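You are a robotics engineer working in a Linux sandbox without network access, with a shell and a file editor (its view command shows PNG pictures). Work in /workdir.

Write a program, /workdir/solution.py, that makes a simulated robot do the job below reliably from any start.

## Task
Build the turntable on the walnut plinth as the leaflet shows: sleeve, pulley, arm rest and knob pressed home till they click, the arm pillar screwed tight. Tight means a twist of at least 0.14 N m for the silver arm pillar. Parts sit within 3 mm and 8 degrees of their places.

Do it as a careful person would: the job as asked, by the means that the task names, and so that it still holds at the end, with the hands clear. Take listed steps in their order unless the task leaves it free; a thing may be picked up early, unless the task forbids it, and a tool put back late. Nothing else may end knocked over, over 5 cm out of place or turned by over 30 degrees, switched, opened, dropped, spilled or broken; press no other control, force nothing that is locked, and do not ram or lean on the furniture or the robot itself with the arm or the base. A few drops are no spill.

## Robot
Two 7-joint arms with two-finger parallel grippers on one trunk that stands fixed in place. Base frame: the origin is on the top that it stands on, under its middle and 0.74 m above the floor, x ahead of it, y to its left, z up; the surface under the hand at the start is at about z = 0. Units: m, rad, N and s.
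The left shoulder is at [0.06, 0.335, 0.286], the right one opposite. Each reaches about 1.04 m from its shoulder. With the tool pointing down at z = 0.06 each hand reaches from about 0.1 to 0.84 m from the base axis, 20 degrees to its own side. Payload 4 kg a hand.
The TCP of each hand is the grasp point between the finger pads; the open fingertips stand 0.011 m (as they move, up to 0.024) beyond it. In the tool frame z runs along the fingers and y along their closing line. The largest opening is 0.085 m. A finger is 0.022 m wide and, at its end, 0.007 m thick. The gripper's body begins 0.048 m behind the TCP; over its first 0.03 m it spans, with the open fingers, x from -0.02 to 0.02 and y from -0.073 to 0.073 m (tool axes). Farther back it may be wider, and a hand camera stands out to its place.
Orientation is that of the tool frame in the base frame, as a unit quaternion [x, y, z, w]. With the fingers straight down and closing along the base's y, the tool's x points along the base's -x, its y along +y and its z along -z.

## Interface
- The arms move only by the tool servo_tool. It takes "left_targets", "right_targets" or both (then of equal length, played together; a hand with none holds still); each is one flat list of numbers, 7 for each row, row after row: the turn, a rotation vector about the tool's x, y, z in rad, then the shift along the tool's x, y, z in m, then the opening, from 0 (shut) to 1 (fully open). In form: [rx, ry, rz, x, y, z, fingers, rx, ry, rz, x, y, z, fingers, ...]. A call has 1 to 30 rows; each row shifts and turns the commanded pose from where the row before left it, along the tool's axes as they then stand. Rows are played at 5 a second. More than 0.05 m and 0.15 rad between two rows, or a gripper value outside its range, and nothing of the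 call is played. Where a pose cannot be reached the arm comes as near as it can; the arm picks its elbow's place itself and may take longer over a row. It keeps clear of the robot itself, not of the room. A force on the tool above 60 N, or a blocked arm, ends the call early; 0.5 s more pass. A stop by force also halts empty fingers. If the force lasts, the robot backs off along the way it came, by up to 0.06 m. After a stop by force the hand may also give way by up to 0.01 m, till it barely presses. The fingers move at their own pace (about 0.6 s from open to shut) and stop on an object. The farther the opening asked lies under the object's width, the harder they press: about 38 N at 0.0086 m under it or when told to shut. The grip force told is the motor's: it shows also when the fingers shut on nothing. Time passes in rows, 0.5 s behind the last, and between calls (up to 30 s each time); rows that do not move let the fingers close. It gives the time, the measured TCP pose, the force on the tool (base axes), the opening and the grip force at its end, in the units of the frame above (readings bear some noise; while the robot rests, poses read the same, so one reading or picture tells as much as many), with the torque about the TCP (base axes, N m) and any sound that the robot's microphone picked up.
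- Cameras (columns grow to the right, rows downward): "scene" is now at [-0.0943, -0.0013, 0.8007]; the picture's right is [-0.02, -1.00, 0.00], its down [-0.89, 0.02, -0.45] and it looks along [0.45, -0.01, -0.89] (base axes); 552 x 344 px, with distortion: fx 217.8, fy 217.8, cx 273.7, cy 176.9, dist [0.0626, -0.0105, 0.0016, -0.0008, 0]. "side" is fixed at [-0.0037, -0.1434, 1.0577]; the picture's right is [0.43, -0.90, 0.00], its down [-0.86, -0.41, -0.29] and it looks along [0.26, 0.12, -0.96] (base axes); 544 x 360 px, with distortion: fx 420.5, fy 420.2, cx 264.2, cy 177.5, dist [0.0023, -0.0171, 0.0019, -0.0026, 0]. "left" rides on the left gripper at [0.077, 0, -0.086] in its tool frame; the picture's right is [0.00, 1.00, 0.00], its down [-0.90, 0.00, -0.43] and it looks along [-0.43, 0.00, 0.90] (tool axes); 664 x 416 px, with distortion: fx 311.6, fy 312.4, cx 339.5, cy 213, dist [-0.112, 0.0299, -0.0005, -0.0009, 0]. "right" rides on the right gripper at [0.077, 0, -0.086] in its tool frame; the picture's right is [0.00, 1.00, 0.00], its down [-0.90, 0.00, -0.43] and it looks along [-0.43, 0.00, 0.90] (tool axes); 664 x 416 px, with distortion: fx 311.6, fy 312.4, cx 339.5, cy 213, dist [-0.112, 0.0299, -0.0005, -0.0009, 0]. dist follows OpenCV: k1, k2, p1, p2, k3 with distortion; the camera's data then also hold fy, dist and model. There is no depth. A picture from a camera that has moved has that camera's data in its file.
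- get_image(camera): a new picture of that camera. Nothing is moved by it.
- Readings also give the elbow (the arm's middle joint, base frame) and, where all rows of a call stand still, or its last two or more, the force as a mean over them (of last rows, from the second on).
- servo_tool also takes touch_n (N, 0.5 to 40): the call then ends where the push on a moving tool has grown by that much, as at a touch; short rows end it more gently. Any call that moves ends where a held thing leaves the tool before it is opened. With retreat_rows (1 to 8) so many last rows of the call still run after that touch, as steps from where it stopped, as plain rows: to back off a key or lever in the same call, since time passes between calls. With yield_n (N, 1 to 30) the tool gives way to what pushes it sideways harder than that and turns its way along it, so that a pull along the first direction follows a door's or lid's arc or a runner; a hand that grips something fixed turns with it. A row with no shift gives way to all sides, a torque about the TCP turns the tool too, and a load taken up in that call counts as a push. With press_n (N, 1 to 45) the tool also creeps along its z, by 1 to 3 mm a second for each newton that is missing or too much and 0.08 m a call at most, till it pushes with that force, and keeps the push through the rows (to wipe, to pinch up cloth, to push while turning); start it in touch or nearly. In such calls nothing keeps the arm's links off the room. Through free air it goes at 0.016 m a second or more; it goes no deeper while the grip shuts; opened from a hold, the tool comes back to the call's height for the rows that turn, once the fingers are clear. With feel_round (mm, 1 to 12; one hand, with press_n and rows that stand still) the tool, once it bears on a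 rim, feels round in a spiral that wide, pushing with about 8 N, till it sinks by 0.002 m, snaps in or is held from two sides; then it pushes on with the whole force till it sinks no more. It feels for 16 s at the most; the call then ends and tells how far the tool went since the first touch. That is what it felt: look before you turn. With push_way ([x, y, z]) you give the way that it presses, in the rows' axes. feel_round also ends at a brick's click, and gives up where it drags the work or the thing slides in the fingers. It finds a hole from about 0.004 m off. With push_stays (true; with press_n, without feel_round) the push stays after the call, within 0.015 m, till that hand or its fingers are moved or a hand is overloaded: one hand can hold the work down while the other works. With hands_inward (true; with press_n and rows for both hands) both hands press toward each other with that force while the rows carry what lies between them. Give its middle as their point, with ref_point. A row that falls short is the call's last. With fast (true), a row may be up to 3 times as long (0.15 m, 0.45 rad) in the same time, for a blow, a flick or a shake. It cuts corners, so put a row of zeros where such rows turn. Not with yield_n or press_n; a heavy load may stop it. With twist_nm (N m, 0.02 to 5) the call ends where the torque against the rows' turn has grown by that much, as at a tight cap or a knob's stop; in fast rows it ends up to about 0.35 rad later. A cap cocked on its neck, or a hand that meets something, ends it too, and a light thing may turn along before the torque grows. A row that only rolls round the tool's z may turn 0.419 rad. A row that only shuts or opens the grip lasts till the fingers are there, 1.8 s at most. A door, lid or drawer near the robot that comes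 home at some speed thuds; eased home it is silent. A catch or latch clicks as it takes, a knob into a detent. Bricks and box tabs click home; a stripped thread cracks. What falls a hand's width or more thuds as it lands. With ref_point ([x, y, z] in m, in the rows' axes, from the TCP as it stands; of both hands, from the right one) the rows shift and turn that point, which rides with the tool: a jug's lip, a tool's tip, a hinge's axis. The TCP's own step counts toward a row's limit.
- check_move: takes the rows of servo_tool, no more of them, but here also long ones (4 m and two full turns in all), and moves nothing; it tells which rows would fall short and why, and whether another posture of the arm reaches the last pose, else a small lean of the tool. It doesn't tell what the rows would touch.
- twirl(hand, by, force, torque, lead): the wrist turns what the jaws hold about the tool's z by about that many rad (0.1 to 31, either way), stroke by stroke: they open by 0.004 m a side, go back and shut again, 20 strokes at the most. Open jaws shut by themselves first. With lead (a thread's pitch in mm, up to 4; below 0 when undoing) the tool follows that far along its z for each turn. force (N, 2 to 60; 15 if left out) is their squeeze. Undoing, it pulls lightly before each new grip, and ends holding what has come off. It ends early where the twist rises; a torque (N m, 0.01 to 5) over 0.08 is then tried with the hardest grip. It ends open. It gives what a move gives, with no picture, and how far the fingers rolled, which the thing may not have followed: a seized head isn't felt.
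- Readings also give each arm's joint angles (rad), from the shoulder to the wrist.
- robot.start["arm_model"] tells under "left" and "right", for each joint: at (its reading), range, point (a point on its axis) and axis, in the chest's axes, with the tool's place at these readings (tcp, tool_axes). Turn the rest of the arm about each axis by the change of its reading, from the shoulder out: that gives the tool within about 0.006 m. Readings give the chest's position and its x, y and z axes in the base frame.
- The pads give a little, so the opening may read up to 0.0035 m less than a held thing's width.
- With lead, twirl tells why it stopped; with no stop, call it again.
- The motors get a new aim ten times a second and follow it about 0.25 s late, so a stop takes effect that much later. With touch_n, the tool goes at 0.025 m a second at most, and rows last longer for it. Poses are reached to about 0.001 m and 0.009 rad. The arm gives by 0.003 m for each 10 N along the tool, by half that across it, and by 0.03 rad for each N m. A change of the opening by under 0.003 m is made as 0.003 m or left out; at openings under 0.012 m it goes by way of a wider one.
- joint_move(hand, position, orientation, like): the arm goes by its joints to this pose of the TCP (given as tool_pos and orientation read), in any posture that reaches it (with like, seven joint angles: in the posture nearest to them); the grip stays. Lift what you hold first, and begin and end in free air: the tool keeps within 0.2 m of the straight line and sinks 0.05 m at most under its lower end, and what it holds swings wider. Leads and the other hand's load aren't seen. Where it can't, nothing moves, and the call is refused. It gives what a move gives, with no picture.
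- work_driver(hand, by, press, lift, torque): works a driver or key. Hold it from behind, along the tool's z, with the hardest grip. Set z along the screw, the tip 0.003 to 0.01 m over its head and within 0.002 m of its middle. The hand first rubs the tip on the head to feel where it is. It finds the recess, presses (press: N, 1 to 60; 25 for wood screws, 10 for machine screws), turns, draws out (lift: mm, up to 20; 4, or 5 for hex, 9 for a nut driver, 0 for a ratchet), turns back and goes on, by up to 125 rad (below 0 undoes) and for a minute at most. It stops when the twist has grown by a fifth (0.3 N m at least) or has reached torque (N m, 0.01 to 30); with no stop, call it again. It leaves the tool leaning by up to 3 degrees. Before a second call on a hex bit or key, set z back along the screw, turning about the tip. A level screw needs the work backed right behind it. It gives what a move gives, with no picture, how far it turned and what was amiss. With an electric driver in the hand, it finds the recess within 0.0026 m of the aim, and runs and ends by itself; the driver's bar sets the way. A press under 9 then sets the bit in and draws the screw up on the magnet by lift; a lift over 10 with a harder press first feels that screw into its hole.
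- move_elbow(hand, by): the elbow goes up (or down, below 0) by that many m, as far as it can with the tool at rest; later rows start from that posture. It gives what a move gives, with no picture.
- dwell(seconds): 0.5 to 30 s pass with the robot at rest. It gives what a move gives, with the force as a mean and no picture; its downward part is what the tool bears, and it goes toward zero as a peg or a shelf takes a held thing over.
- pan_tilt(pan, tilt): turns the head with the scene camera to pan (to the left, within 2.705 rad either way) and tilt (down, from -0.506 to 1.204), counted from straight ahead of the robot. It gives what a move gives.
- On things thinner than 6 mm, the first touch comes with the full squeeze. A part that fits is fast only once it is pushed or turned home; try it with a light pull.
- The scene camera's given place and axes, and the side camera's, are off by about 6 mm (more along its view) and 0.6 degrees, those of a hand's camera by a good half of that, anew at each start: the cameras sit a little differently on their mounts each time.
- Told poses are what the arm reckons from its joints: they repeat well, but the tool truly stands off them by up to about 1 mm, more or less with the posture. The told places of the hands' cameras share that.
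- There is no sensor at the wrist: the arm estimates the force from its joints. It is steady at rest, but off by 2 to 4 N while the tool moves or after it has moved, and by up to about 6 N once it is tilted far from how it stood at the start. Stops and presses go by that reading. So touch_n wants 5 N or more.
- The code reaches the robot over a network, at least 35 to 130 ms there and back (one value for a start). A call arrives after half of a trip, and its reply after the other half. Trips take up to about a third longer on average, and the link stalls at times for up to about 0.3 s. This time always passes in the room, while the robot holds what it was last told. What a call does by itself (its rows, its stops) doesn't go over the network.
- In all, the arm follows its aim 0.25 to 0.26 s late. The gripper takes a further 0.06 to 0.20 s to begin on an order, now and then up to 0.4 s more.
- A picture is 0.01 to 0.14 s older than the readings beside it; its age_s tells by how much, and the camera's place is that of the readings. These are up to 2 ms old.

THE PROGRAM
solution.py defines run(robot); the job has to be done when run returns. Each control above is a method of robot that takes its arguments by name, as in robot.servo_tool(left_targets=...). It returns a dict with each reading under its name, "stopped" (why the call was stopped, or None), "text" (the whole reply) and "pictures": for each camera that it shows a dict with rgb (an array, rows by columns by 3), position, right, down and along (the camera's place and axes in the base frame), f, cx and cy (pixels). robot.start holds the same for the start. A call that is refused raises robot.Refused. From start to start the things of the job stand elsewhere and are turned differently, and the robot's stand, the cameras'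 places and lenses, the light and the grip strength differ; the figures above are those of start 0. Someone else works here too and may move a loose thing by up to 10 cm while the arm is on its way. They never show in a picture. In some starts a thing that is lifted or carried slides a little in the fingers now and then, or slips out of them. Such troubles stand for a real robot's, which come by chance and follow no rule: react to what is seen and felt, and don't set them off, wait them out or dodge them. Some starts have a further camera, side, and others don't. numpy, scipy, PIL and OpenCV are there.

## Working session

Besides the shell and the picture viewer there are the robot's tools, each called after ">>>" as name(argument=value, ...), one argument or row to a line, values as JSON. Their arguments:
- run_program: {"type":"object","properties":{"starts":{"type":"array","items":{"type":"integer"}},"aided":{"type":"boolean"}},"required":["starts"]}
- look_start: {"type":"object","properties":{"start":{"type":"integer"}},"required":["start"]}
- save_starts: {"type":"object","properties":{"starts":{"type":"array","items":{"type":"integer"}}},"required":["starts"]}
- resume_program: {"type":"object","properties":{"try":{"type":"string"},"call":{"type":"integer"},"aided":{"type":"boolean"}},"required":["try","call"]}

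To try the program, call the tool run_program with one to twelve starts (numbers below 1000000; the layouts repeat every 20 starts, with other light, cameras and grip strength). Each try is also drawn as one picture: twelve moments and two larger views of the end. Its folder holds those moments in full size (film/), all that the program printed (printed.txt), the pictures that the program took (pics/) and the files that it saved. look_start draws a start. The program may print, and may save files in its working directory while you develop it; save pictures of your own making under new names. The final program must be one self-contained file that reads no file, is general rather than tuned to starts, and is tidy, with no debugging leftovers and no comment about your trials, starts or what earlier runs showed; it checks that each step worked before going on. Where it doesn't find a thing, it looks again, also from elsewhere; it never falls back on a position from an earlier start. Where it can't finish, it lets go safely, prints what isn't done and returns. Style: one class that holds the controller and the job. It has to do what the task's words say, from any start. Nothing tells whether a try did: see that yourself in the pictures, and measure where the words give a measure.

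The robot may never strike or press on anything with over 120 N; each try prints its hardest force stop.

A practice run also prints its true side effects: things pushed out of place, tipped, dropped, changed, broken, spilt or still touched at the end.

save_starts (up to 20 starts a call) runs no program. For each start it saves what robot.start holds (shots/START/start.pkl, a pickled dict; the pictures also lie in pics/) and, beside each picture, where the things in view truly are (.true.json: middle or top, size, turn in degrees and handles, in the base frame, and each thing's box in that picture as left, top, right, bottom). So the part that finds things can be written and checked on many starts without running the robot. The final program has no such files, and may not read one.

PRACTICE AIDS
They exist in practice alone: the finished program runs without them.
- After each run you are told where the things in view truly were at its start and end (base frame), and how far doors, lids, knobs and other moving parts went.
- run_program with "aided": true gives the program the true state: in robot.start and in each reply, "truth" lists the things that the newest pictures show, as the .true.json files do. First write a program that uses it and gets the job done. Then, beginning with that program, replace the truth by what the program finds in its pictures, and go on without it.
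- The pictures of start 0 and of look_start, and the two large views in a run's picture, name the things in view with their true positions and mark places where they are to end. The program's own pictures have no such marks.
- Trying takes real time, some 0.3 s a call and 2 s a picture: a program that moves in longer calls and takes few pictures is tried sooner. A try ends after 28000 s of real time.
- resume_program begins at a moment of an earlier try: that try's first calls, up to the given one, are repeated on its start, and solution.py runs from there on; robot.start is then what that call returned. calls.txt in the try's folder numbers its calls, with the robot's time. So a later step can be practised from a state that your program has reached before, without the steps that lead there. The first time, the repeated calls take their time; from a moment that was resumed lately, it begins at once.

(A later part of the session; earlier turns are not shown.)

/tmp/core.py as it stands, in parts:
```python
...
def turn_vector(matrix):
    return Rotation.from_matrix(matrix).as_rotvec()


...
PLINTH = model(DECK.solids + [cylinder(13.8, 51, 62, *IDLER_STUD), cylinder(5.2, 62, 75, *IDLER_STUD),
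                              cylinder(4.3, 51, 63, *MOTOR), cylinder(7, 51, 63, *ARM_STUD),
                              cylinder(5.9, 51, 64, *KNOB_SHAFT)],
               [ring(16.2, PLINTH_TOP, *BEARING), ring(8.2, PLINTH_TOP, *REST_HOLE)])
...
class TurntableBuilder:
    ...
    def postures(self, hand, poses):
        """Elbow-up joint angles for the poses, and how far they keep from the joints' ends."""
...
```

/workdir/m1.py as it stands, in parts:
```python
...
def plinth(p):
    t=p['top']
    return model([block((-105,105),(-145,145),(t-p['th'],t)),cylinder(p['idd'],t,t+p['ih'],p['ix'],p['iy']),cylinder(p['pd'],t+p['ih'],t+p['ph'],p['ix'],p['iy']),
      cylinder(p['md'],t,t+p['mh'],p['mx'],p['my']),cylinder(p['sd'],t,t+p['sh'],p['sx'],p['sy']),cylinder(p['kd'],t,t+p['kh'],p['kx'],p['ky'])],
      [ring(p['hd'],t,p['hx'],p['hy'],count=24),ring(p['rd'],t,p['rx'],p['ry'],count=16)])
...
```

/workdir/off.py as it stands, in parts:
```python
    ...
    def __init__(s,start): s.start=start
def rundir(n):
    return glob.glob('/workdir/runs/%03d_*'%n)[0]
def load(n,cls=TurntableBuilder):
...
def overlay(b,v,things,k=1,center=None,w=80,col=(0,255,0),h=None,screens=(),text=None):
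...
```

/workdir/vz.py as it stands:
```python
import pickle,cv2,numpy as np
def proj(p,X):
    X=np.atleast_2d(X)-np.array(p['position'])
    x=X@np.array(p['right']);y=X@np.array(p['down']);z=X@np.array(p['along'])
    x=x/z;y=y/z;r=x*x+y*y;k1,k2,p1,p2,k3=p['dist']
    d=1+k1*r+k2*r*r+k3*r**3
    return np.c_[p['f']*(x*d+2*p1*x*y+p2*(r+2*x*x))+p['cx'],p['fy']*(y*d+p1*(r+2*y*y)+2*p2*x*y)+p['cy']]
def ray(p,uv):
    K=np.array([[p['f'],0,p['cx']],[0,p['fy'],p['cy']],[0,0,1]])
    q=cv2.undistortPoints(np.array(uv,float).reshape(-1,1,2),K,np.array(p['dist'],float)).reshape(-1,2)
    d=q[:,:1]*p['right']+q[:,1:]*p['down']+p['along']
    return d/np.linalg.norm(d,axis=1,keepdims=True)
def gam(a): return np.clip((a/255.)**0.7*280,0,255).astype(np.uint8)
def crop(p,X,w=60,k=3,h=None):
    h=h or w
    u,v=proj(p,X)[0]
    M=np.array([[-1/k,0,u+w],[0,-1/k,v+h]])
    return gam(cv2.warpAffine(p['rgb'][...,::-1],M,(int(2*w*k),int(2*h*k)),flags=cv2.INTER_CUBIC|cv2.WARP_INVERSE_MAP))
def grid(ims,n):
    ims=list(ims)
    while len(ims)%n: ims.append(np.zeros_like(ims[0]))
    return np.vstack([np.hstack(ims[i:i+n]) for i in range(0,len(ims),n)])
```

>>> run_program(
  starts=[21,22,23,24,25,26,27,28,29,30],
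  aided=true,
)

```text
start 21: the program ran to its end; ended at 58 s after 41 calls; force stops 0; side effects: none; picture: runs/007_start21/film.png
truly, at the start (base frame, m): walnut plinth middle [0.297, -0.02, 0.042], turned -90.0 degrees; rubber idler wheel middle [0.025, -0.447, 0.006], turned -13.0 degrees; brass counterweight middle [0.313, -0.259, 0.015], turned -43.0 degrees; yellow singles adapter middle [0.395, -0.228, 0.014], turned -33.0 degrees; black record weight middle [0.32, -0.405, 0.023], turned -90.0 degrees; cream drive hub middle [0.45, -0.341, 0.037], turned -141.0 degrees; spoked platter middle [0.285, 0.28, 0.022], turned -90.0 degrees; tonearm middle [0.299, -0.215, 0.033], turned -90.0 degrees; brass bearing sleeve middle [0.155, -0.311, 0.023], turned 100.0 degrees; brass motor pulley middle [0.373, -0.429, 0.017], turned -114.0 degrees; black arm rest middle [0.163, -0.46, 0.011], turned -3.0 degrees; teal speed knob middle [0.125, -0.206, 0.012], turned 93.0 degrees; silver arm pillar middle [0.25, -0.34, 0.033], turned -90.0 degrees; turntable leaflet middle [0.544, -0.007, 0.133], turned -91.0 degrees; yellow t-shirt middle [0.334, -0.55, 0.035], its own corners (two of the hem, then the upper outer ends) [[0.253, -0.545, 0.002], [0.329, -0.527, 0.001], [0.35, -0.648, 0.001], [0.273, -0.477, 0.003]], the middle of its top edge [0.426, -0.603, 0.002], 17% lying open; ten millimeter bolt middle [0.763, -0.001, 0.088], turned 70.0 degrees
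truly, at the end (base frame, m): walnut plinth middle [0.297, -0.02, 0.042], turned -90.0 degrees; rubber idler wheel middle [0.025, -0.447, 0.006], turned -13.0 degrees; brass counterweight middle [0.313, -0.259, 0.015], turned -43.0 degrees; yellow singles adapter middle [0.395, -0.228, 0.014], turned -33.0 degrees; black record weight middle [0.32, -0.405, 0.023], turned -90.0 degrees; cream drive hub middle [0.45, -0.341, 0.037], turned -141.0 degrees; spoked platter middle [0.285, 0.28, 0.022], turned -90.0 degrees; tonearm middle [0.299, -0.215, 0.033], turned -90.0 degrees; brass bearing sleeve middle [0.155, -0.311, 0.023], turned 100.0 degrees; brass motor pulley middle [0.373, -0.429, 0.017], turned -114.0 degrees; black arm rest middle [0.163, -0.46, 0.011], turned -3.0 degrees; teal speed knob middle [0.125, -0.206, 0.012], turned 93.0 degrees; silver arm pillar middle [0.25, -0.34, 0.033], turned -90.0 degrees; green shorts middle [0.314, 0.514, 0.033], its own corners (two of the hem, then the upper outer ends) [[0.304, 0.468, 0.001], [0.434, 0.477, 0.001], [0.433, 0.582, 0.006], [0.284, 0.607, 0.002]], the middle of its top edge [0.39, 0.534, 0.001], 18% lying open

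start 22: the program ran to its end; ended at 46 s after 35 calls; force stops 0; side effects: none; picture: runs/007_start22/film.png
truly, at the start (base frame, m): walnut plinth middle [0.347, 0.23, 0.042], turned -90.0 degrees; rubber idler wheel middle [0.212, -0.107, 0.015], turned -16.0 degrees; brass counterweight middle [0.217, 0.045, 0.015], turned 160.0 degrees; yellow singles adapter middle [0.107, -0.243, 0.005], turned -23.0 degrees; black record weight middle [0.538, -0.052, 0.014], turned 115.0 degrees; cream drive hub middle [0.501, -0.141, 0.037], turned 171.0 degrees; spoked platter middle [0.335, 0.53, 0.022], turned -90.0 degrees; tonearm middle [0.349, 0.035, 0.033], turned -90.0 degrees; brass bearing sleeve middle [0.233, -0.071, 0.021], turned -42.0 degrees; brass motor pulley middle [0.203, -0.163, 0.017], turned 61.0 degrees; black arm rest middle [0.171, -0.152, 0.008], turned -168.0 degrees; teal speed knob middle [0.05, 0.09, 0.009], turned 166.0 degrees; silver arm pillar middle [0.3, -0.09, 0.033], turned -90.0 degrees; turntable leaflet middle [0.59, 0.219, 0.133], turned -90.0 degrees; turntable project board middle [0.335, 0.23, 0.017], turned -90.0 degrees; yellow t-shirt middle [0.384, -0.3, 0.035], its own corners (two of the hem, then the upper outer ends) [[0.303, -0.295, 0.002], [0.379, -0.277, 0.001], [0.4, -0.398, 0.001], [0.323, -0.227, 0.003]], the middle of its top edge [0.476, -0.353, 0.002], 17% lying open
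truly, at the end (base frame, m): walnut plinth middle [0.347, 0.23, 0.042], turned -90.0 degrees; rubber idler wheel middle [0.212, -0.107, 0.015], turned -16.0 degrees; brass counterweight middle [0.217, 0.045, 0.015], turned 160.0 degrees; yellow singles adapter middle [0.107, -0.243, 0.005], turned -23.0 degrees; black record weight middle [0.538, -0.052, 0.014], turned 115.0 degrees; cream drive hub middle [0.501, -0.141, 0.037], turned 171.0 degrees; spoked platter middle [0.335, 0.53, 0.022], turned -90.0 degrees; tonearm middle [0.349, 0.035, 0.033], turned -90.0 degrees; brass bearing sleeve middle [0.233, -0.071, 0.021], turned -42.0 degrees; brass motor pulley middle [0.203, -0.163, 0.017], turned 61.0 degrees; black arm rest middle [0.171, -0.152, 0.008], turned -168.0 degrees; teal speed knob middle [0.05, 0.09, 0.009], turned 166.0 degrees; silver arm pillar middle [0.3, -0.09, 0.033], turned -90.0 degrees; filament spool middle [0.898, -0.33, 0.112], turned -90.0 degrees; yellow t-shirt middle [0.384, -0.3, 0.035], its own corners (two of the hem, then the upper outer ends) [[0.303, -0.295, 0.002], [0.379, -0.277, 0.001], [0.4, -0.398, 0.001], [0.323, -0.227, 0.003]], the middle of its top edge [0.476, -0.353, 0.002], 17% lying open; ball bearing middle [0.81, 0.13, 0.085], turned 0.0 degrees

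start 23: the program ran to its end; ended at 55 s after 44 calls; force stops 0; side effects: none; picture: runs/007_start23/film.png
truly, at the start (base frame, m): walnut plinth middle [0.347, 0.08, 0.042], turned -90.0 degrees; rubber idler wheel middle [0.221, -0.348, 0.012], turned 55.0 degrees; brass counterweight middle [0.268, -0.197, 0.015], turned 107.0 degrees; yellow singles adapter middle [0.519, -0.155, 0.005], turned -87.0 degrees; black record weight middle [0.37, -0.305, 0.023], turned -90.0 degrees; cream drive hub middle [0.355, -0.238, 0.046], turned 80.0 degrees; spoked platter middle [0.335, 0.38, 0.022], turned -90.0 degrees; tonearm middle [0.349, -0.115, 0.033], turned -90.0 degrees; brass bearing sleeve middle [0.157, -0.141, 0.014], turned -115.0 degrees; brass motor pulley middle [0.164, -0.334, 0.008], turned -76.0 degrees; black arm rest middle [0.433, -0.314, 0.017], turned -106.0 degrees; teal speed knob middle [0.221, -0.127, 0.018], turned -160.0 degrees; silver arm pillar middle [0.3, -0.24, 0.033], turned -90.0 degrees; yellow t-shirt middle [0.384, -0.45, 0.035], its own corners (two of the hem, then the upper outer ends) [[0.303, -0.445, 0.002], [0.379, -0.427, 0.001], [0.4, -0.548, 0.001], [0.323, -0.377, 0.003]], the middle of its top edge [0.476, -0.503, 0.002], 17% lying open; turntable project board middle [0.335, 0.08, 0.017], turned -90.0 degrees; turntable leaflet middle [0.6, 0.111, 0.133], turned -93.0 degrees
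truly, at the end (base frame, m): walnut plinth middle [0.347, 0.08, 0.042], turned -90.0 degrees; rubber idler wheel middle [0.221, -0.348, 0.012], turned 55.0 degrees; brass counterweight middle [0.268, -0.197, 0.015], turned 107.0 degrees; yellow singles adapter middle [0.519, -0.155, 0.005], turned -87.0 degrees; black record weight middle [0.37, -0.305, 0.023], turned -90.0 degrees; cream drive hub middle [0.355, -0.238, 0.046], turned 80.0 degrees; spoked platter middle [0.335, 0.38, 0.022], turned -90.0 degrees; tonearm middle [0.349, -0.115, 0.033], turned -90.0 degrees; brass bearing sleeve middle [0.157, -0.141, 0.014], turned -115.0 degrees; brass motor pulley middle [0.164, -0.334, 0.008], turned -76.0 degrees; black arm rest middle [0.433, -0.314, 0.017], turned -106.0 degrees; teal speed knob middle [0.221, -0.127, 0.018], turned -160.0 degrees; silver arm pillar middle [0.3, -0.24, 0.033], turned -90.0 degrees; turntable project board middle [0.335, 0.08, 0.017], turned -90.0 degrees; green shorts middle [0.364, 0.614, 0.033], its own corners (two of the hem, then the upper outer ends) [[0.354, 0.568, 0.001], [0.484, 0.577, 0.001], [0.483, 0.682, 0.006], [0.334, 0.707, 0.002]], the middle of its top edge [0.44, 0.634, 0.001], 18% lying open
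truly, parts that move: filament dryer power switch slides from 0 (shut) to 14 (open) mm: 0 at the start, 0 to 0 on the way, 0 at the end

start 24: the program ran to its end; ended at 57 s after 47 calls; force stops 0; side effects: none; picture: runs/007_start24/film.png
truly, at the start (base frame, m): walnut plinth middle [0.347, 0.03, 0.042], turned -90.0 degrees; rubber idler wheel middle [0.316, -0.363, 0.015], turned 17.0 degrees; brass counterweight middle [0.19, -0.028, 0.013], turned -8.0 degrees; yellow singles adapter middle [0.609, -0.236, 0.005], turned -156.0 degrees; black record weight middle [0.433, -0.358, 0.023], turned -165.0 degrees; cream drive hub middle [0.5, -0.254, 0.037], turned 12.0 degrees; spoked platter middle [0.335, 0.33, 0.022], turned -90.0 degrees; tonearm middle [0.349, -0.165, 0.033], turned -90.0 degrees; brass bearing sleeve middle [0.203, -0.134, 0.023], turned -171.0 degrees; brass motor pulley middle [0.2, -0.381, 0.017], turned -138.0 degrees; black arm rest middle [0.372, -0.373, 0.017], turned -48.0 degrees; teal speed knob middle [0.185, -0.178, 0.014], turned -94.0 degrees; silver arm pillar middle [0.3, -0.29, 0.033], turned -90.0 degrees; yellow t-shirt middle [0.384, -0.5, 0.035], its own corners (two of the hem, then the upper outer ends) [[0.303, -0.495, 0.002], [0.379, -0.477, 0.001], [0.4, -0.598, 0.001], [0.323, -0.427, 0.003]], the middle of its top edge [0.476, -0.553, 0.002], 17% lying open; turntable project board middle [0.335, 0.03, 0.017], turned -90.0 degrees; turntable leaflet middle [0.609, 0.028, 0.133], turned -89.0 degrees
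truly, at the end (base frame, m): walnut plinth middle [0.347, 0.03, 0.042], turned -90.0 degrees; rubber idler wheel middle [0.316, -0.363, 0.015], turned 17.0 degrees; brass counterweight middle [0.19, -0.028, 0.013], turned -8.0 degrees; yellow singles adapter middle [0.609, -0.236, 0.005], turned -156.0 degrees; black record weight middle [0.433, -0.358, 0.023], turned -165.0 degrees; cream drive hub middle [0.5, -0.254, 0.037], turned 12.0 degrees; spoked platter middle [0.335, 0.33, 0.022], turned -90.0 degrees; tonearm middle [0.349, -0.165, 0.033], turned -90.0 degrees; brass bearing sleeve middle [0.203, -0.134, 0.023], turned -171.0 degrees; brass motor pulley middle [0.2, -0.381, 0.017], turned -138.0 degrees; black arm rest middle [0.372, -0.373, 0.017], turned -48.0 degrees; teal speed knob middle [0.185, -0.178, 0.014], turned -94.0 degrees; silver arm pillar middle [0.3, -0.29, 0.033], turned -90.0 degrees; yellow t-shirt middle [0.384, -0.5, 0.035], its own corners (two of the hem, then the upper outer ends) [[0.303, -0.495, 0.002], [0.379, -0.477, 0.001], [0.4, -0.598, 0.001], [0.323, -0.427, 0.003]], the middle of its top edge [0.476, -0.553, 0.002], 17% lying open; green shorts middle [0.364, 0.564, 0.033], its own corners (two of the hem, then the upper outer ends) [[0.354, 0.518, 0.001], [0.484, 0.527, 0.001], [0.483, 0.632, 0.006], [0.334, 0.657, 0.002]], the middle of its top edge [0.44, 0.584, 0.001], 18% lying open

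start 25: the program ran to its end; ended at 55 s after 43 calls; force stops 0; side effects: none; picture: runs/007_start25/film.png
truly, at the start (base frame, m): walnut plinth middle [0.347, 0.03, 0.042], turned -90.0 degrees; rubber idler wheel middle [0.158, -0.438, 0.006], turned 36.0 degrees; brass counterweight middle [0.275, -0.226, 0.015], turned -98.0 degrees; yellow singles adapter middle [0.548, -0.233, 0.005], turned -91.0 degrees; black record weight middle [0.456, -0.351, 0.023], turned 8.0 degrees; cream drive hub middle [0.164, -0.339, 0.037], turned 131.0 degrees; spoked platter middle [0.335, 0.33, 0.022], turned -90.0 degrees; tonearm middle [0.349, -0.165, 0.033], turned -90.0 degrees; brass bearing sleeve middle [0.169, -0.17, 0.014], turned -46.0 degrees; brass motor pulley middle [0.274, -0.385, 0.017], turned -21.0 degrees; black arm rest middle [0.293, -0.333, 0.017], turned 50.0 degrees; teal speed knob middle [0.181, -0.232, 0.012], turned -83.0 degrees; silver arm pillar middle [0.3, -0.29, 0.033], turned -90.0 degrees; turntable leaflet middle [0.605, 0.038, 0.133], turned -86.0 degrees; yellow t-shirt middle [0.384, -0.5, 0.035], its own corners (two of the hem, then the upper outer ends) [[0.303, -0.495, 0.002], [0.379, -0.477, 0.001], [0.4, -0.598, 0.001], [0.323, -0.427, 0.003]], the middle of its top edge [0.476, -0.553, 0.002], 17% lying open; turntable project board middle [0.335, 0.03, 0.017], turned -90.0 degrees
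truly, at the end (base frame, m): walnut plinth middle [0.347, 0.03, 0.042], turned -90.0 degrees; rubber idler wheel middle [0.158, -0.438, 0.006], turned 36.0 degrees; brass counterweight middle [0.275, -0.226, 0.015], turned -98.0 degrees; yellow singles adapter middle [0.548, -0.233, 0.005], turned -91.0 degrees; black record weight middle [0.456, -0.351, 0.023], turned 8.0 degrees; cream drive hub middle [0.164, -0.339, 0.037], turned 131.0 degrees; spoked platter middle [0.335, 0.33, 0.022], turned -90.0 degrees; tonearm middle [0.349, -0.165, 0.033], turned -90.0 degrees; brass bearing sleeve middle [0.169, -0.17, 0.014], turned -46.0 degrees; brass motor pulley middle [0.274, -0.385, 0.017], turned -21.0 degrees; black arm rest middle [0.293, -0.333, 0.017], turned 50.0 degrees; teal speed knob middle [0.181, -0.232, 0.012], turned -83.0 degrees; silver arm pillar middle [0.3, -0.29, 0.033], turned -90.0 degrees; green shorts middle [0.364, 0.564, 0.033], its own corners (two of the hem, then the upper outer ends) [[0.354, 0.518, 0.001], [0.484, 0.527, 0.001], [0.483, 0.632, 0.006], [0.334, 0.657, 0.002]], the middle of its top edge [0.44, 0.584, 0.001], 18% lying open; yellow t-shirt middle [0.384, -0.5, 0.035], its own corners (two of the hem, then the upper outer ends) [[0.303, -0.495, 0.002], [0.379, -0.477, 0.001], [0.4, -0.598, 0.001], [0.323, -0.427, 0.003]], the middle of its top edge [0.476, -0.553, 0.002], 17% lying open

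start 26: the program ran to its end; ended at 56 s after 44 calls; force stops 0; side effects: none; picture: runs/007_start26/film.png
truly, at the start (base frame, m): walnut plinth middle [0.347, 0.13, 0.042], turned -90.0 degrees; rubber idler wheel middle [0.311, -0.242, 0.015], turned 89.0 degrees; brass counterweight middle [0.058, -0.076, 0.006], turned 139.0 degrees; yellow singles adapter middle [0.373, -0.266, 0.014], turned -4.0 degrees; black record weight middle [0.225, -0.195, 0.023], turned 41.0 degrees; cream drive hub middle [0.484, -0.191, 0.037], turned 113.0 degrees; spoked platter middle [0.335, 0.43, 0.022], turned -90.0 degrees; tonearm middle [0.349, -0.065, 0.033], turned -90.0 degrees; brass bearing sleeve middle [0.382, -0.12, 0.023], turned -43.0 degrees; brass motor pulley middle [0.47, -0.106, 0.017], turned -9.0 degrees; black arm rest middle [0.169, -0.239, 0.008], turned 118.0 degrees; teal speed knob middle [0.179, -0.003, 0.009], turned -22.0 degrees; silver arm pillar middle [0.3, -0.19, 0.033], turned -90.0 degrees; turntable leaflet middle [0.607, 0.146, 0.133], turned -91.0 degrees; turntable project board middle [0.335, 0.13, 0.017], turned -90.0 degrees; yellow t-shirt middle [0.384, -0.4, 0.035], its own corners (two of the hem, then the upper outer ends) [[0.303, -0.395, 0.002], [0.379, -0.377, 0.001], [0.4, -0.498, 0.001], [0.323, -0.327, 0.003]], the middle of its top edge [0.476, -0.453, 0.002], 17% lying open
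truly, at the end (base frame, m): walnut plinth middle [0.347, 0.13, 0.042], turned -90.0 degrees; rubber idler wheel middle [0.311, -0.242, 0.015], turned 89.0 degrees; brass counterweight middle [0.058, -0.076, 0.006], turned 139.0 degrees; yellow singles adapter middle [0.373, -0.266, 0.014], turned -4.0 degrees; black record weight middle [0.225, -0.195, 0.023], turned 41.0 degrees; cream drive hub middle [0.484, -0.191, 0.037], turned 113.0 degrees; spoked platter middle [0.335, 0.43, 0.022], turned -90.0 degrees; tonearm middle [0.349, -0.065, 0.033], turned -90.0 degrees; brass bearing sleeve middle [0.382, -0.12, 0.023], turned -43.0 degrees; brass motor pulley middle [0.47, -0.106, 0.017], turned -9.0 degrees; black arm rest middle [0.169, -0.239, 0.008], turned 118.0 degrees; teal speed knob middle [0.179, -0.003, 0.009], turned -22.0 degrees; silver arm pillar middle [0.3, -0.19, 0.033], turned -90.0 degrees; turntable leaflet middle [0.607, 0.146, 0.133], turned -91.0 degrees; turntable project board middle [0.335, 0.13, 0.017], turned -90.0 degrees; green shorts middle [0.364, 0.664, 0.033], its own corners (two of the hem, then the upper outer ends) [[0.354, 0.618, 0.001], [0.484, 0.627, 0.001], [0.483, 0.732, 0.006], [0.334, 0.757, 0.002]], the middle of its top edge [0.44, 0.684, 0.001], 18% lying open
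truly, parts that move: filament dryer power switch slides from 0 (shut) to 14 (open) mm: 0 at the start, 0 to 0 on the way, 0 at the end

start 27: the program ran to its end; ended at 50 s after 48 calls; force stops 0; side effects: none; picture: runs/007_start27/film.png
truly, at the start (base frame, m): walnut plinth middle [0.356, 0.036, 0.042], turned -88.0 degrees; rubber idler wheel middle [0.242, -0.305, 0.015], turned 148.0 degrees; brass counterweight middle [0.323, -0.209, 0.015], turned 106.0 degrees; yellow singles adapter middle [0.389, -0.283, 0.014], turned -88.0 degrees; black record weight middle [0.359, -0.35, 0.023], turned 165.0 degrees; cream drive hub middle [0.488, -0.255, 0.046], turned -53.0 degrees; spoked platter middle [0.334, 0.336, 0.022], turned -88.0 degrees; tonearm middle [0.364, -0.158, 0.033], turned -88.0 degrees; brass bearing sleeve middle [0.224, -0.199, 0.023], turned -47.0 degrees; brass motor pulley middle [0.237, -0.385, 0.017], turned 108.0 degrees; black arm rest middle [0.467, -0.348, 0.017], turned -51.0 degrees; teal speed knob middle [0.211, 0.03, 0.018], turned -15.0 degrees; silver arm pillar middle [0.319, -0.285, 0.033], turned -88.0 degrees; turntable project board middle [0.344, 0.036, 0.017], turned -88.0 degrees; turntable leaflet middle [0.614, 0.034, 0.133], turned -90.0 degrees; yellow t-shirt middle [0.384, -0.5, 0.035], its own corners (two of the hem, then the upper outer ends) [[0.303, -0.495, 0.002], [0.379, -0.477, 0.001], [0.4, -0.598, 0.001], [0.323, -0.427, 0.003]], the middle of its top edge [0.476, -0.553, 0.002], 17% lying open
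truly, at the end (base frame, m): walnut plinth middle [0.356, 0.036, 0.042], turned -88.0 degrees; rubber idler wheel middle [0.242, -0.305, 0.015], turned 148.0 degrees; brass counterweight middle [0.323, -0.209, 0.015], turned 106.0 degrees; yellow singles adapter middle [0.389, -0.283, 0.014], turned -88.0 degrees; black record weight middle [0.359, -0.35, 0.023], turned 165.0 degrees; cream drive hub middle [0.488, -0.255, 0.046], turned -53.0 degrees; spoked platter middle [0.334, 0.336, 0.022], turned -88.0 degrees; tonearm middle [0.364, -0.158, 0.033], turned -88.0 degrees; brass bearing sleeve middle [0.224, -0.199, 0.023], turned -47.0 degrees; brass motor pulley middle [0.237, -0.385, 0.017], turned 108.0 degrees; black arm rest middle [0.467, -0.348, 0.017], turned -51.0 degrees; teal speed knob middle [0.211, 0.03, 0.018], turned -15.0 degrees; silver arm pillar middle [0.319, -0.285, 0.033], turned -88.0 degrees; yellow t-shirt middle [0.384, -0.5, 0.035], its own corners (two of the hem, then the upper outer ends) [[0.303, -0.495, 0.002], [0.379, -0.477, 0.001], [0.4, -0.598, 0.001], [0.323, -0.427, 0.003]], the middle of its top edge [0.476, -0.553, 0.002], 17% lying open; green shorts middle [0.364, 0.564, 0.033], its own corners (two of the hem, then the upper outer ends) [[0.354, 0.518, 0.001], [0.484, 0.527, 0.001], [0.483, 0.632, 0.006], [0.334, 0.657, 0.002]], the middle of its top edge [0.44, 0.584, 0.001], 18% lying open

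start 28: the program ran to its end; ended at 54 s after 41 calls; force stops 0; side effects: none; picture: runs/007_start28/film.png
truly, at the start (base frame, m): walnut plinth middle [0.347, 0.08, 0.042], turned -90.0 degrees; rubber idler wheel middle [0.177, -0.436, 0.006], turned -173.0 degrees; brass counterweight middle [0.201, -0.123, 0.015], turned 31.0 degrees; yellow singles adapter middle [0.421, -0.309, 0.014], turned 177.0 degrees; black record weight middle [0.645, -0.168, 0.014], turned 125.0 degrees; cream drive hub middle [0.382, -0.23, 0.038], turned -25.0 degrees; spoked platter middle [0.335, 0.38, 0.022], turned -90.0 degrees; tonearm middle [0.349, -0.115, 0.033], turned -90.0 degrees; brass bearing sleeve middle [0.209, 0.046, 0.023], turned 125.0 degrees; brass motor pulley middle [0.258, -0.263, 0.017], turned 77.0 degrees; black arm rest middle [0.469, -0.168, 0.017], turned -60.0 degrees; teal speed knob middle [0.329, -0.185, 0.018], turned 39.0 degrees; silver arm pillar middle [0.3, -0.24, 0.033], turned -90.0 degrees; yellow t-shirt middle [0.384, -0.45, 0.035], its own corners (two of the hem, then the upper outer ends) [[0.303, -0.445, 0.002], [0.379, -0.427, 0.001], [0.4, -0.548, 0.001], [0.323, -0.377, 0.003]], the middle of its top edge [0.476, -0.503, 0.002], 17% lying open; turntable project board middle [0.335, 0.08, 0.017], turned -90.0 degrees; turntable leaflet middle [0.595, 0.094, 0.133], turned -91.0 degrees
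truly, at the end (base frame, m): walnut plinth middle [0.347, 0.08, 0.042], turned -90.0 degrees; rubber idler wheel middle [0.177, -0.436, 0.006], turned -173.0 degrees; brass counterweight middle [0.201, -0.123, 0.015], turned 31.0 degrees; yellow singles adapter middle [0.421, -0.309, 0.014], turned 177.0 degrees; black record weight middle [0.645, -0.168, 0.014], turned 125.0 degrees; cream drive hub middle [0.382, -0.23, 0.038], turned -25.0 degrees; spoked platter middle [0.335, 0.38, 0.022], turned -90.0 degrees; tonearm middle [0.349, -0.115, 0.033], turned -90.0 degrees; brass bearing sleeve middle [0.209, 0.046, 0.023], turned 125.0 degrees; brass motor pulley middle [0.258, -0.263, 0.017], turned 77.0 degrees; black arm rest middle [0.469, -0.168, 0.017], turned -60.0 degrees; teal speed knob middle [0.329, -0.185, 0.018], turned 39.0 degrees; silver arm pillar middle [0.3, -0.24, 0.033], turned -90.0 degrees; turntable project board middle [0.335, 0.08, 0.017], turned -90.0 degrees; green shorts middle [0.364, 0.614, 0.033], its own corners (two of the hem, then the upper outer ends) [[0.354, 0.568, 0.001], [0.484, 0.577, 0.001], [0.483, 0.682, 0.006], [0.334, 0.707, 0.002]], the middle of its top edge [0.44, 0.634, 0.001], 18% lying open

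start 29: the program ran to its end; ended at 23 s after 15 calls; force stops 0; side effects: none; picture: runs/007_start29/film.png
truly, at the start (base frame, m): walnut plinth middle [0.347, -0.02, 0.042], turned -90.0 degrees; rubber idler wheel middle [0.199, -0.436, 0.015], turned 59.0 degrees; brass counterweight middle [0.209, -0.231, 0.015], turned 130.0 degrees; yellow singles adapter middle [0.296, -0.419, 0.014], turned -133.0 degrees; black record weight middle [0.38, -0.421, 0.023], turned 74.0 degrees; cream drive hub middle [0.488, -0.352, 0.037], turned 82.0 degrees; spoked platter middle [0.335, 0.28, 0.022], turned -90.0 degrees; tonearm middle [0.349, -0.215, 0.033], turned -90.0 degrees; brass bearing sleeve middle [0.199, -0.095, 0.023], turned 78.0 degrees; brass motor pulley middle [0.505, -0.284, 0.008], turned 19.0 degrees; black arm rest middle [0.49, -0.258, 0.013], turned -102.0 degrees; teal speed knob middle [0.14, -0.153, 0.009], turned -148.0 degrees; silver arm pillar middle [0.3, -0.34, 0.033], turned -90.0 degrees; turntable leaflet middle [0.6, -0.012, 0.133], turned -90.0 degrees; yellow t-shirt middle [0.384, -0.55, 0.035], its own corners (two of the hem, then the upper outer ends) [[0.303, -0.545, 0.002], [0.379, -0.527, 0.001], [0.4, -0.648, 0.001], [0.323, -0.477, 0.003]], the middle of its top edge [0.476, -0.603, 0.002], 17% lying open; ten millimeter bolt middle [0.813, -0.001, 0.088], turned 70.0 degrees
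truly, at the end (base frame, m): walnut plinth middle [0.347, -0.02, 0.042], turned -90.0 degrees; rubber idler wheel middle [0.199, -0.436, 0.015], turned 59.0 degrees; brass counterweight middle [0.209, -0.231, 0.015], turned 130.0 degrees; yellow singles adapter middle [0.296, -0.419, 0.014], turned -133.0 degrees; black record weight middle [0.38, -0.421, 0.023], turned 74.0 degrees; cream drive hub middle [0.488, -0.352, 0.037], turned 82.0 degrees; spoked platter middle [0.335, 0.28, 0.022], turned -90.0 degrees; tonearm middle [0.349, -0.215, 0.033], turned -90.0 degrees; brass bearing sleeve middle [0.199, -0.095, 0.023], turned 78.0 degrees; brass motor pulley middle [0.505, -0.284, 0.008], turned 19.0 degrees; black arm rest middle [0.49, -0.258, 0.013], turned -102.0 degrees; teal speed knob middle [0.14, -0.153, 0.009], turned -148.0 degrees; silver arm pillar middle [0.3, -0.34, 0.033], turned -90.0 degrees; turntable project board middle [0.335, -0.02, 0.017], turned -90.0 degrees; turntable leaflet middle [0.6, -0.012, 0.133], turned -90.0 degrees; green shorts middle [0.364, 0.514, 0.033], its own corners (two of the hem, then the upper outer ends) [[0.354, 0.468, 0.001], [0.484, 0.477, 0.001], [0.483, 0.582, 0.006], [0.334, 0.607, 0.002]], the middle of its top edge [0.44, 0.534, 0.001], 18% lying open
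CRASH Traceback (most recent call last):
  File "solution.py", line 880, in run
    try: main(b)
         ~~~~^^^
  File "solution.py", line 887, in main
    b.tag='cal'; V=b.calibrate('right'); rep('cal%d'%len(V))
                   ~~~~~~~~~~~^^^^^^^^^
  File "solution.py", line 781, in calibrate
    raise Setback(f"the {hand} camera does not make out the plinth")
<run_path>.Setback: the right camera does not make out the plinth

start 30: the program ran to its end; ended at 62 s after 44 calls; force stops 0; side effects: none; picture: runs/007_start30/film.png
truly, at the start (base frame, m): walnut plinth middle [0.347, 0.08, 0.042], turned -90.0 degrees; rubber idler wheel middle [0.366, -0.281, 0.015], turned 103.0 degrees; brass counterweight middle [0.207, 0.02, 0.015], turned 34.0 degrees; yellow singles adapter middle [0.178, -0.424, 0.005], turned 97.0 degrees; black record weight middle [0.467, -0.314, 0.023], turned 159.0 degrees; cream drive hub middle [0.427, -0.201, 0.046], turned -40.0 degrees; spoked platter middle [0.335, 0.38, 0.022], turned -90.0 degrees; tonearm middle [0.349, -0.115, 0.033], turned -90.0 degrees; brass bearing sleeve middle [0.169, -0.205, 0.012], turned -144.0 degrees; brass motor pulley middle [0.49, -0.106, 0.008], turned -8.0 degrees; black arm rest middle [0.526, -0.181, 0.008], turned -34.0 degrees; teal speed knob middle [0.177, -0.116, 0.012], turned 99.0 degrees; silver arm pillar middle [0.3, -0.24, 0.033], turned -90.0 degrees; turntable leaflet middle [0.617, 0.089, 0.133], turned -90.0 degrees; turntable project board middle [0.335, 0.08, 0.017], turned -90.0 degrees; yellow t-shirt middle [0.384, -0.45, 0.035], its own corners (two of the hem, then the upper outer ends) [[0.303, -0.445, 0.002], [0.379, -0.427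, 0.001], [0.4, -0.548, 0.001], [0.323, -0.377, 0.003]], the middle of its top edge [0.476, -0.503, 0.002], 17% lying open
truly, at the end (base frame, m): walnut plinth middle [0.347, 0.08, 0.042], turned -90.0 degrees; rubber idler wheel middle [0.366, -0.281, 0.015], turned 103.0 degrees; brass counterweight middle [0.207, 0.02, 0.015], turned 34.0 degrees; yellow singles adapter middle [0.178, -0.424, 0.005], turned 97.0 degrees; black record weight middle [0.467, -0.314, 0.023], turned 159.0 degrees; cream drive hub middle [0.427, -0.201, 0.046], turned -40.0 degrees; spoked platter middle [0.335, 0.38, 0.022], turned -90.0 degrees; tonearm middle [0.349, -0.115, 0.033], turned -90.0 degrees; brass bearing sleeve middle [0.169, -0.205, 0.012], turned -144.0 degrees; brass motor pulley middle [0.49, -0.106, 0.008], turned -8.0 degrees; black arm rest middle [0.526, -0.181, 0.008], turned -34.0 degrees; teal speed knob middle [0.177, -0.116, 0.012], turned 99.0 degrees; silver arm pillar middle [0.3, -0.24, 0.033], turned -90.0 degrees; yellow t-shirt middle [0.384, -0.45, 0.035], its own corners (two of the hem, then the upper outer ends) [[0.303, -0.445, 0.002], [0.379, -0.427, 0.001], [0.4, -0.548, 0.001], [0.323, -0.377, 0.003]], the middle of its top edge [0.476, -0.503, 0.002], 17% lying open; green shorts middle [0.364, 0.614, 0.033], its own corners (two of the hem, then the upper outer ends) [[0.354, 0.568, 0.001], [0.484, 0.577, 0.001], [0.483, 0.682, 0.006], [0.334, 0.707, 0.002]], the middle of its top edge [0.44, 0.634, 0.001], 18% lying open
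```

```bash
cd /workdir && sed -i "s#def rundir(n):#def rundir(n):\n    if isinstance(n,tuple): return '/workdir/runs/%03d_start%d'%n#" off.py && for s in 21 22 23 24 25 26 27 28 30; do echo "== $s"; cut -c1-150 runs/007_start$s/log.txt | grep -v real; done; cat > t1.py <<'EOF'
from off import *
b,V=load((7,29))
print(b.plinth[:3,3],np.degrees(turn_vector(b.plinth[:3,:3])))
print(b.glimpse_plinth if 0 else '')
cv2.imwrite('v/a.png',grid([overlay(b,v,[(PLINTH,b.plinth)],1) for v in V[:4]],2))
EOF
python3 t1.py
```

```text
== 21
[15 22s v4] cal4 [0.05 0.26] 0.07450177446274608 [ 1.07  3.44 -4.38] [-0.11  0.12  0.02]
[15 22s v4] leaflet [ 1.53 -4.76] 0.2745017744627347
[41 58s v12] survey 8
[41 58s v12] adj 0.82 [0.05 0.09] -0.009564807593790192 [ 0.87  3.3  -4.24] [-0.15  0.14  0.06]
== 22
[15 24s v4] cal4 [0.01 0.13] -0.2069676702182477 [ 1.67 -1.05  1.72] [ 0.24 -0.12  0.35]
[15 24s v4] leaflet [ 2.44 -7.76] -0.2069676702182477
[32 45s v9] short right hand would fall short: row 3 (row 3: joint 1 at its end (1 is at the shoulder); short by 0.014 m and 0.052 rad; another postur
[33 45s v9] short right hand would fall short: row 4, 5, 6 (row 4: joint 1 at its end (1 is at the shoulder); short by 0.016 m and 0.017 rad; another 
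[34 45s v9] short right hand would fall short: row 13, 14, 15, 16, 17, 18, 19, 20, 21, 22, 23, 24, 25 (row 13: joint 1 at its end (1 is at the shoulde
[35 45s v9] short right hand would fall short: row 16, 17, 18, 19, 20, 21, 22, 23, 24, 25 (row 16: joint 1 at its end (1 is at the shoulder); short by
[35 45s v9] survey 5
[35 45s v9] adj 0.84 [-0.16  0.17] -0.029854033548573966 [ 1.99 -1.26  1.77] [ 0.25 -0.17  0.17]
== 23
[15 23s v4] cal4 [-0.22 -0.25] 0.024710035177989198 [-0.06  2.3   0.18] [-0.49  0.06 -0.16]
[15 23s v4] leaflet [ 1.12 -6.53] -0.17528996482201364
[44 55s v13] survey 9
[44 55s v13] adj 0.79 [-0.16 -0.14] -0.05335496835078857 [-0.23  2.22  0.16] [-0.55  0.07 -0.1 ]
== 24
[7 11s v1] short right hand would fall short: row 10, 11, 12, 13 (row 10: joint 1 at its end (1 is at the shoulder); short by 0.011 m and 0.122 rad; a
[8 11s v1] short right hand would fall short: row 7, 8, 9, 10, 11 (row 7: joint 1 at its end (1 is at the shoulder); short by 0.01 m and 0.087 rad; an
[9 11s v1] short right hand would fall short: row 9, 10, 11, 12, 13 (row 9: joint 1 at its end (1 is at the shoulder); short by 0.013 m and 0.122 rad;
[10 11s v1] short right hand would fall short: row 7, 8, 9, 10, 11 (row 7: joint 1 at its end (1 is at the shoulder); short by 0.003 m and 0.035 rad; 
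[11 11s v1] short right hand would fall short: row 9, 10, 11, 12, 13 (row 9: joint 1 at its end (1 is at the shoulder); short by 0.01 m and 0.105 rad;
[12 11s v1] short right hand would fall short: row 8, 9, 10, 11, 12, 13 (row 8: joint 1 at its end (1 is at the shoulder); short by 0.004 m and 0.035 
[18 20s v3] cal3 [ 0.24 -0.29] -0.023139538208098998 [ 3.55 -1.04 -4.39] [-0.41 -0.3  -0.03]
[18 20s v3] leaflet [ 4.7  -7.71] 0.5768604617918953
[47 57s v12] survey 9
[47 57s v12] adj 0.84 [-0.11 -0.1 ] -0.0471307690475129 [ 3.42 -1.39 -4.27] [-0.46 -0.23 -0.04]
== 25
[15 23s v4] cal4 [-0.1   0.63] 0.01577417616852017 [ 4.16 -3.62 -2.1 ] [-0.04  0.01  0.17]
[15 23s v4] leaflet [ 2.17 -3.57] 0.01577417616852017
[43 55s v13] survey 9
[43 55s v13] adj 0.84 [-0.09  0.62] -0.017571158187578817 [ 4.08 -3.74 -2.08] [-0.06  0.02  0.16]
== 26
[15 23s v4] cal4 [-0.31  0.13] 0.12843015816876857 [0.28 1.81 3.47] [ 0.03 -0.31  0.24]
[15 23s v4] leaflet [ 3.12 -2.98] -0.47156984183122574
[44 56s v13] survey 9
[44 56s v13] adj 0.80 [-0.39  0.17] -0.03381539034266723 [0.03 1.47 3.46] [-0.05 -0.25  0.36]
== 27
[7 11s v1] short right hand would fall short: row 6, 7, 8, 9, 10, 11 (row 6: joint 1 at its end (1 is at the shoulder); short by 0.008 m and 0.087 rad
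[8 11s v1] short right hand would fall short: row 8, 9, 10, 11, 12, 13 (row 8: joint 1 at its end (1 is at the shoulder); short by 0.009 m and 0.122 r
[9 11s v1] short right hand would fall short: row 6, 7, 8, 9, 10, 11 (row 6: joint 1 at its end (1 is at the shoulder); short by 0.011 m and 0.122 rad
[10 11s v1] short right hand would fall short: row 7, 8, 9, 10, 11, 12, 13 (row 7: joint 1 at its end (1 is at the shoulder); short by 0.007 m and 0.0
[11 11s v1] short right hand would fall short: row 7, 8, 9, 10, 11, 12, 13 (row 7: joint 1 at its end (1 is at the shoulder); short by 0.006 m and 0.0
[12 11s v1] short right hand would fall short: row 7, 8, 9, 10, 11, 12, 13 (row 7: joint 1 at its end (1 is at the shoulder); short by 0.01 m and 0.12
[13 11s v1] short right hand would fall short: row 10, 11 (row 10: joint 1 at its end (1 is at the shoulder); short by 0.008 m and 0.087 rad; another 
[14 11s v1] short right hand would fall short: row 9, 10, 11 (row 9: joint 1 at its end (1 is at the shoulder); short by 0.008 m and 0.122 rad; anothe
[20 21s v3] cal3 [0.35 0.13] -0.4827343039150094 [-0.66 -2.67  2.83] [ 0.21 -0.35  0.09]
[20 21s v3] leaflet [ 6.11 -5.59] -0.08273430391500369
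[48 50s v12] survey 9
[48 50s v12] adj 0.82 [-0.06  0.3 ] -0.23238821112289543 [-0.42 -3.06  2.98] [ 0.22 -0.37 -0.15]
== 28
[15 23s v4] cal4 [ 0.   -0.13] 0.2540491840772745 [ 0.63 -1.49 -4.33] [ 0.17  0.01 -0.43]
[15 23s v4] leaflet [ 3.42 -3.71] -0.345950815922734
[41 54s v12] survey 8
[41 54s v12] adj 0.80 [ 0.15 -0.26] 0.015471413550955049 [ 0.63 -1.58 -4.16] [ 0.08 -0.01 -0.21]
== 30
[15 24s v4] cal4 [-0.13 -0.22] -0.008598907058186 [ 3.8   3.83 -2.86] [-0.34 -0.17 -0.17]
[15 24s v4] leaflet [ 2.37 -9.27] -0.008598907058186
[44 62s v13] survey 9
[44 62s v13] adj 0.85 [-0.13 -0.21] -0.06428138994543531 [ 3.73  3.84 -2.73] [-0.37 -0.14 -0.09]
[ 0.33 -0.02  0.  ] [ 0.    0.   -1.01]
```

View /workdir/v/a.png

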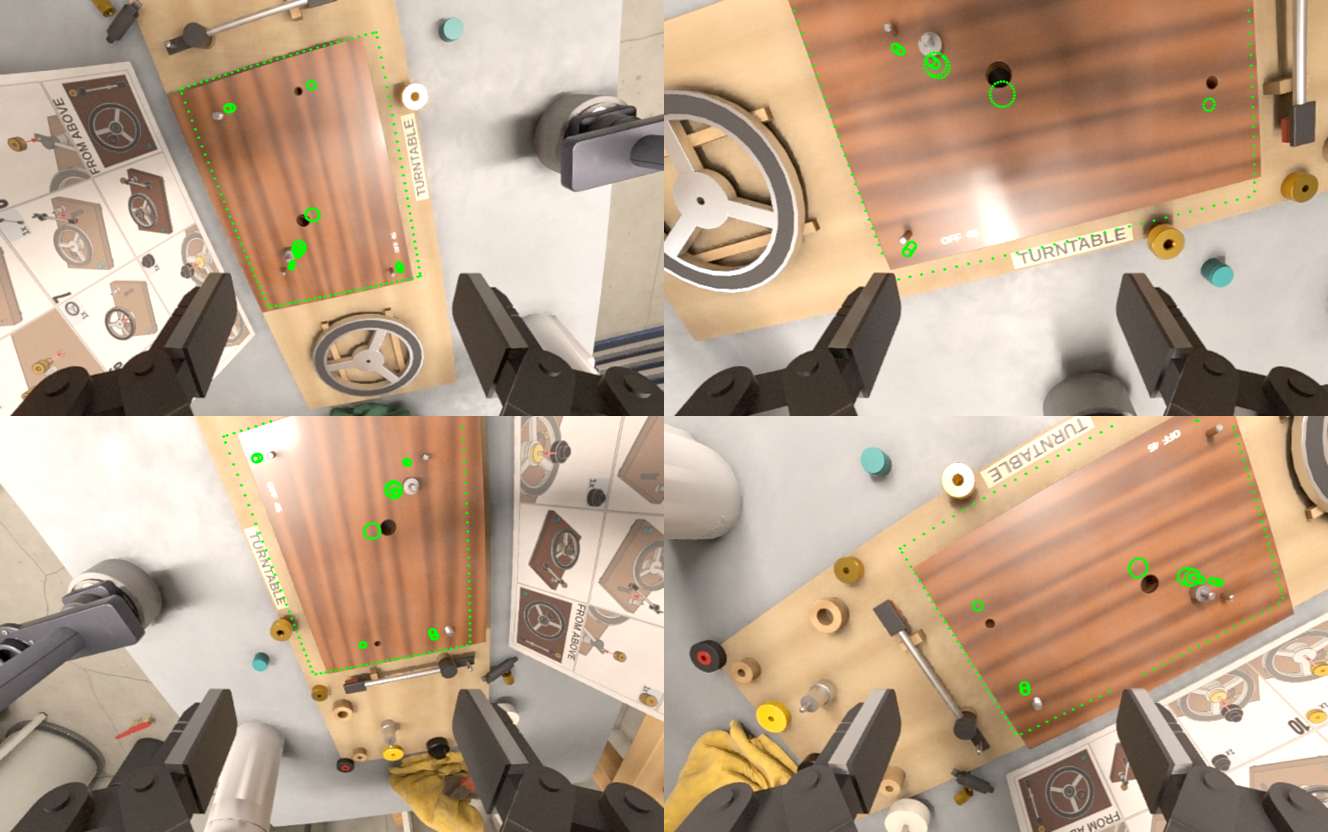

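```bash
cd /workdir && cat > t1.py <<'EOF'
from off import *
b,V=load((7,24))
print(b.arms['right'].limit.T, b.arms['left'].limit.T, b.truth['leaflet'])
for s in (24,22,27):
    b,V=load((7,s)); print(s)
    for v in V: print(v.q,b.postures('right',v.tool[None])[0][0],v.tool[:3,3])
EOF
python3 t1.py; grep short runs/007_start24/log.txt | head -2;  sed -n 5,12p runs/007_start24/calls.txt | cut -c1-200
```

```text
[[-3.05 -2.2  -3.05  0.03 -3.05 -2.04 -3.05]
 [ 3.05  2.2   3.05  2.53  3.05  2.04  3.05]] [[-3.05 -2.2  -3.05  0.03 -3.05 -2.04 -3.05]
 [ 3.05  2.2   3.05  2.53  3.05  2.04  3.05]] {'name': 'turntable leaflet', 'centre': [0.615, 0.024, 0.133], 'size': [0.42, 0.193, 0.265], 'yaw': -87.0, 'tilt': 0, 'foot_top_z': [0.0, 0.265]}
24
[ 2.57 -0.41  1.75  1.81  0.08  1.15  1.28] [ 0.49  0.17 -0.    1.78 -0.37  1.22  1.74] [ 0.33 -0.07  0.29]
[ 3.06 -0.38  1.69  1.97  0.58  1.11  1.79] [ 1.08  0.12 -0.    1.94  0.13  0.97  2.25] [ 0.26 -0.03  0.25]
[ 2.76 -0.1   1.85  2.15  0.2   0.84 -0.52] [ 0.89  0.05 -0.    2.12  0.07  0.83 -0.41] [ 0.28 -0.09  0.22]
[ 2.62 -0.3   2.1   2.07  0.5   0.67 -0.52] [ 0.38  0.19 -0.    2.04  0.04  0.61 -0.1 ] [ 0.45 -0.18  0.21]
[ 2.82 -0.19  2.03  2.17  0.61  0.88 -1.66] [ 0.72  0.11 -0.    2.14  0.39  0.81 -1.47] [ 0.36 -0.18  0.21]
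[ 2.64 -0.21  1.02  2.19  0.21  1.07 -1.43] [ 1.45 -0.08 -0.    2.17  0.01  1.05 -1.15] [ 0.09 -0.09  0.24]
[ 1.67  1.04  1.2   0.93 -0.66  1.77 -2.06] [ 1.27  0.85 -0.    0.91  0.17  1.64 -2.55] [0.27 0.18 0.21]
[ 0.52  0.79  0.93  1.11 -0.61  1.49 -0.2 ] [ 0.1   0.68 -0.    1.09 -0.    1.37 -0.58] [ 0.63 -0.27  0.24]
[ 0.1   0.62  0.67  1.48 -0.68  1.02  1.07] [-0.3   0.56  0.    1.46 -0.22  0.89  0.73] [ 0.63 -0.45  0.21]
[-0.32  0.16  0.47  2.09 -0.23  1.18  2.78] [-0.72  0.16  0.    2.08 -0.17  1.16  2.68] [ 0.27 -0.45  0.21]
[ 0.97  0.32 -0.36  1.89 -0.16  1.12  2.21] [ 1.25  0.29 -0.    1.9  -0.27  1.14  2.33] [ 0.09 -0.    0.21]
[-0.46 -0.26  0.79  2.25  0.2   1.08 -1.71] [-1.44 -0.15  0.    2.23 -0.    1.06 -1.4 ] [ 0.09 -0.54  0.24]
22
[ 0.92  0.71 -0.07  1.03 -0.15  1.42  1.67] [ 0.95  0.71 -0.    1.03 -0.2   1.42  1.7 ] [0.34 0.18 0.25]
[ 1.06  0.7  -0.27  1.15  0.26  1.18  2.59] [ 1.19  0.69 -0.    1.15  0.06  1.16  2.71] [0.3  0.23 0.22]
[ 1.22  0.77  0.33  0.74 -0.23  1.65  0.05] [ 1.1   0.77 -0.    0.73 -0.    1.64 -0.06] [0.33 0.21 0.3 ]
[ 1.6   0.67  0.74  1.33 -0.3   1.28 -1.42] [ 1.19  0.6  -0.    1.31  0.16  1.25 -1.77] [0.3  0.14 0.22]
[ 1.58  0.66  0.79  1.46 -0.17  1.14 -1.33] [ 1.12  0.57 -0.    1.44  0.32  1.16 -1.74] [0.36 0.09 0.21]
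[ 1.88  0.44  1.14  1.94 -0.14  1.15 -1.96] [ 1.06  0.28 -0.    1.91  0.24  1.16 -2.45] [ 0.27 -0.09  0.21]
[ 2.04  0.65  0.96  1.4  -0.54  1.36 -2.34] [ 1.51  0.52 -0.    1.37 -0.    1.25 -2.78] [0.09 0.18 0.24]
[ 2.35 -0.45  0.59  2.35  0.27  1.19 -0.82] [ 1.37 -0.32 -0.    2.34  0.    1.13 -0.28] [ 0.09 -0.18  0.24]
[ 2.81 -0.71  2.19  1.52  0.73  0.95 -0.46] [ 0.25  0.54 -0.    1.49 -0.03  0.81  0.08] [ 0.63 -0.18  0.21]
27
[ 2.82 -0.55  1.96  1.79  0.18  1.04  1.23] [ 0.51  0.31 -0.    1.76 -0.4   1.1   1.77] [ 0.36 -0.04  0.24]
[ 2.98 -0.46  1.53  1.84  0.61  1.28  2.07] [ 1.02  0.1  -0.    1.81  0.08  1.1   2.61] [ 0.28 -0.02  0.29]
[ 2.96 -0.31  1.91  2.04  0.46  0.92 -0.77] [ 0.86  0.15 -0.    2.01  0.07  0.84 -0.39] [ 0.31 -0.06  0.22]
[ 2.06 -0.4   0.81  2.29  0.33  1.15 -1.13] [ 0.89 -0.21 -0.    2.27  0.01  1.07 -0.6 ] [ 0.18 -0.18  0.24]
[ 1.51  0.3   1.28  2.12  0.01  0.92 -1.52] [ 0.49  0.16 -0.    2.09  0.35  0.99 -1.97] [ 0.36 -0.27  0.21]
[ 2.25  0.17  0.9   1.96 -0.15  1.08 -1.77] [ 1.48  0.14 -0.    1.94 -0.    1.07 -1.96] [0.09 0.   0.24]
[ 1.61  0.96  0.94  0.93 -0.48  1.7  -2.17] [ 1.27  0.85 -0.    0.9   0.17  1.64 -2.56] [0.27 0.18 0.21]
[ 0.66  0.14  0.62  2.13 -0.27  0.62  0.45] [ 0.11  0.14 -0.    2.11 -0.1   0.6   0.27] [ 0.45 -0.27  0.21]
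[ 0.42  0.55  0.56  1.56 -0.5   0.87  0.61] [ 0.06  0.51 -0.    1.55 -0.09  0.79  0.29] [ 0.63 -0.27  0.21]
[ 0.23  0.55  0.55  1.56 -0.55  0.9   0.82] [-0.12  0.51  0.    1.54 -0.17  0.81  0.51] [ 0.63 -0.36  0.21]
[-0.01 -0.17  0.93  2.19  0.15  1.06  0.37] [-1.06 -0.07  0.    2.17 -0.    1.05  0.57] [ 0.18 -0.54  0.24]
[-0.67 -0.22  0.64  2.25  0.14  1.07 -1.63] [-1.44 -0.15  0.    2.23 -0.    1.06 -1.41] [ 0.09 -0.54  0.24]
[7 11s v1] short right hand would fall short: row 10, 11, 12, 13 (row 10: joint 1 at its end (1 is at the shoulder); short by 0.011 m and 0.122 rad; another posture of the arm reaches the
[8 11s v1] short right hand would fall short: row 7, 8, 9, 10, 11 (row 7: joint 1 at its end (1 is at the shoulder); short by 0.01 m and 0.087 rad; another posture of the arm reaches the 
5 11.4 s servo_tool
6 11.4 s get_image
7 11.5 s check_move
8 11.6 s check_move
9 11.6 s check_move
10 11.7 s check_move
11 11.7 s check_move
12 11.8 s check_move
```

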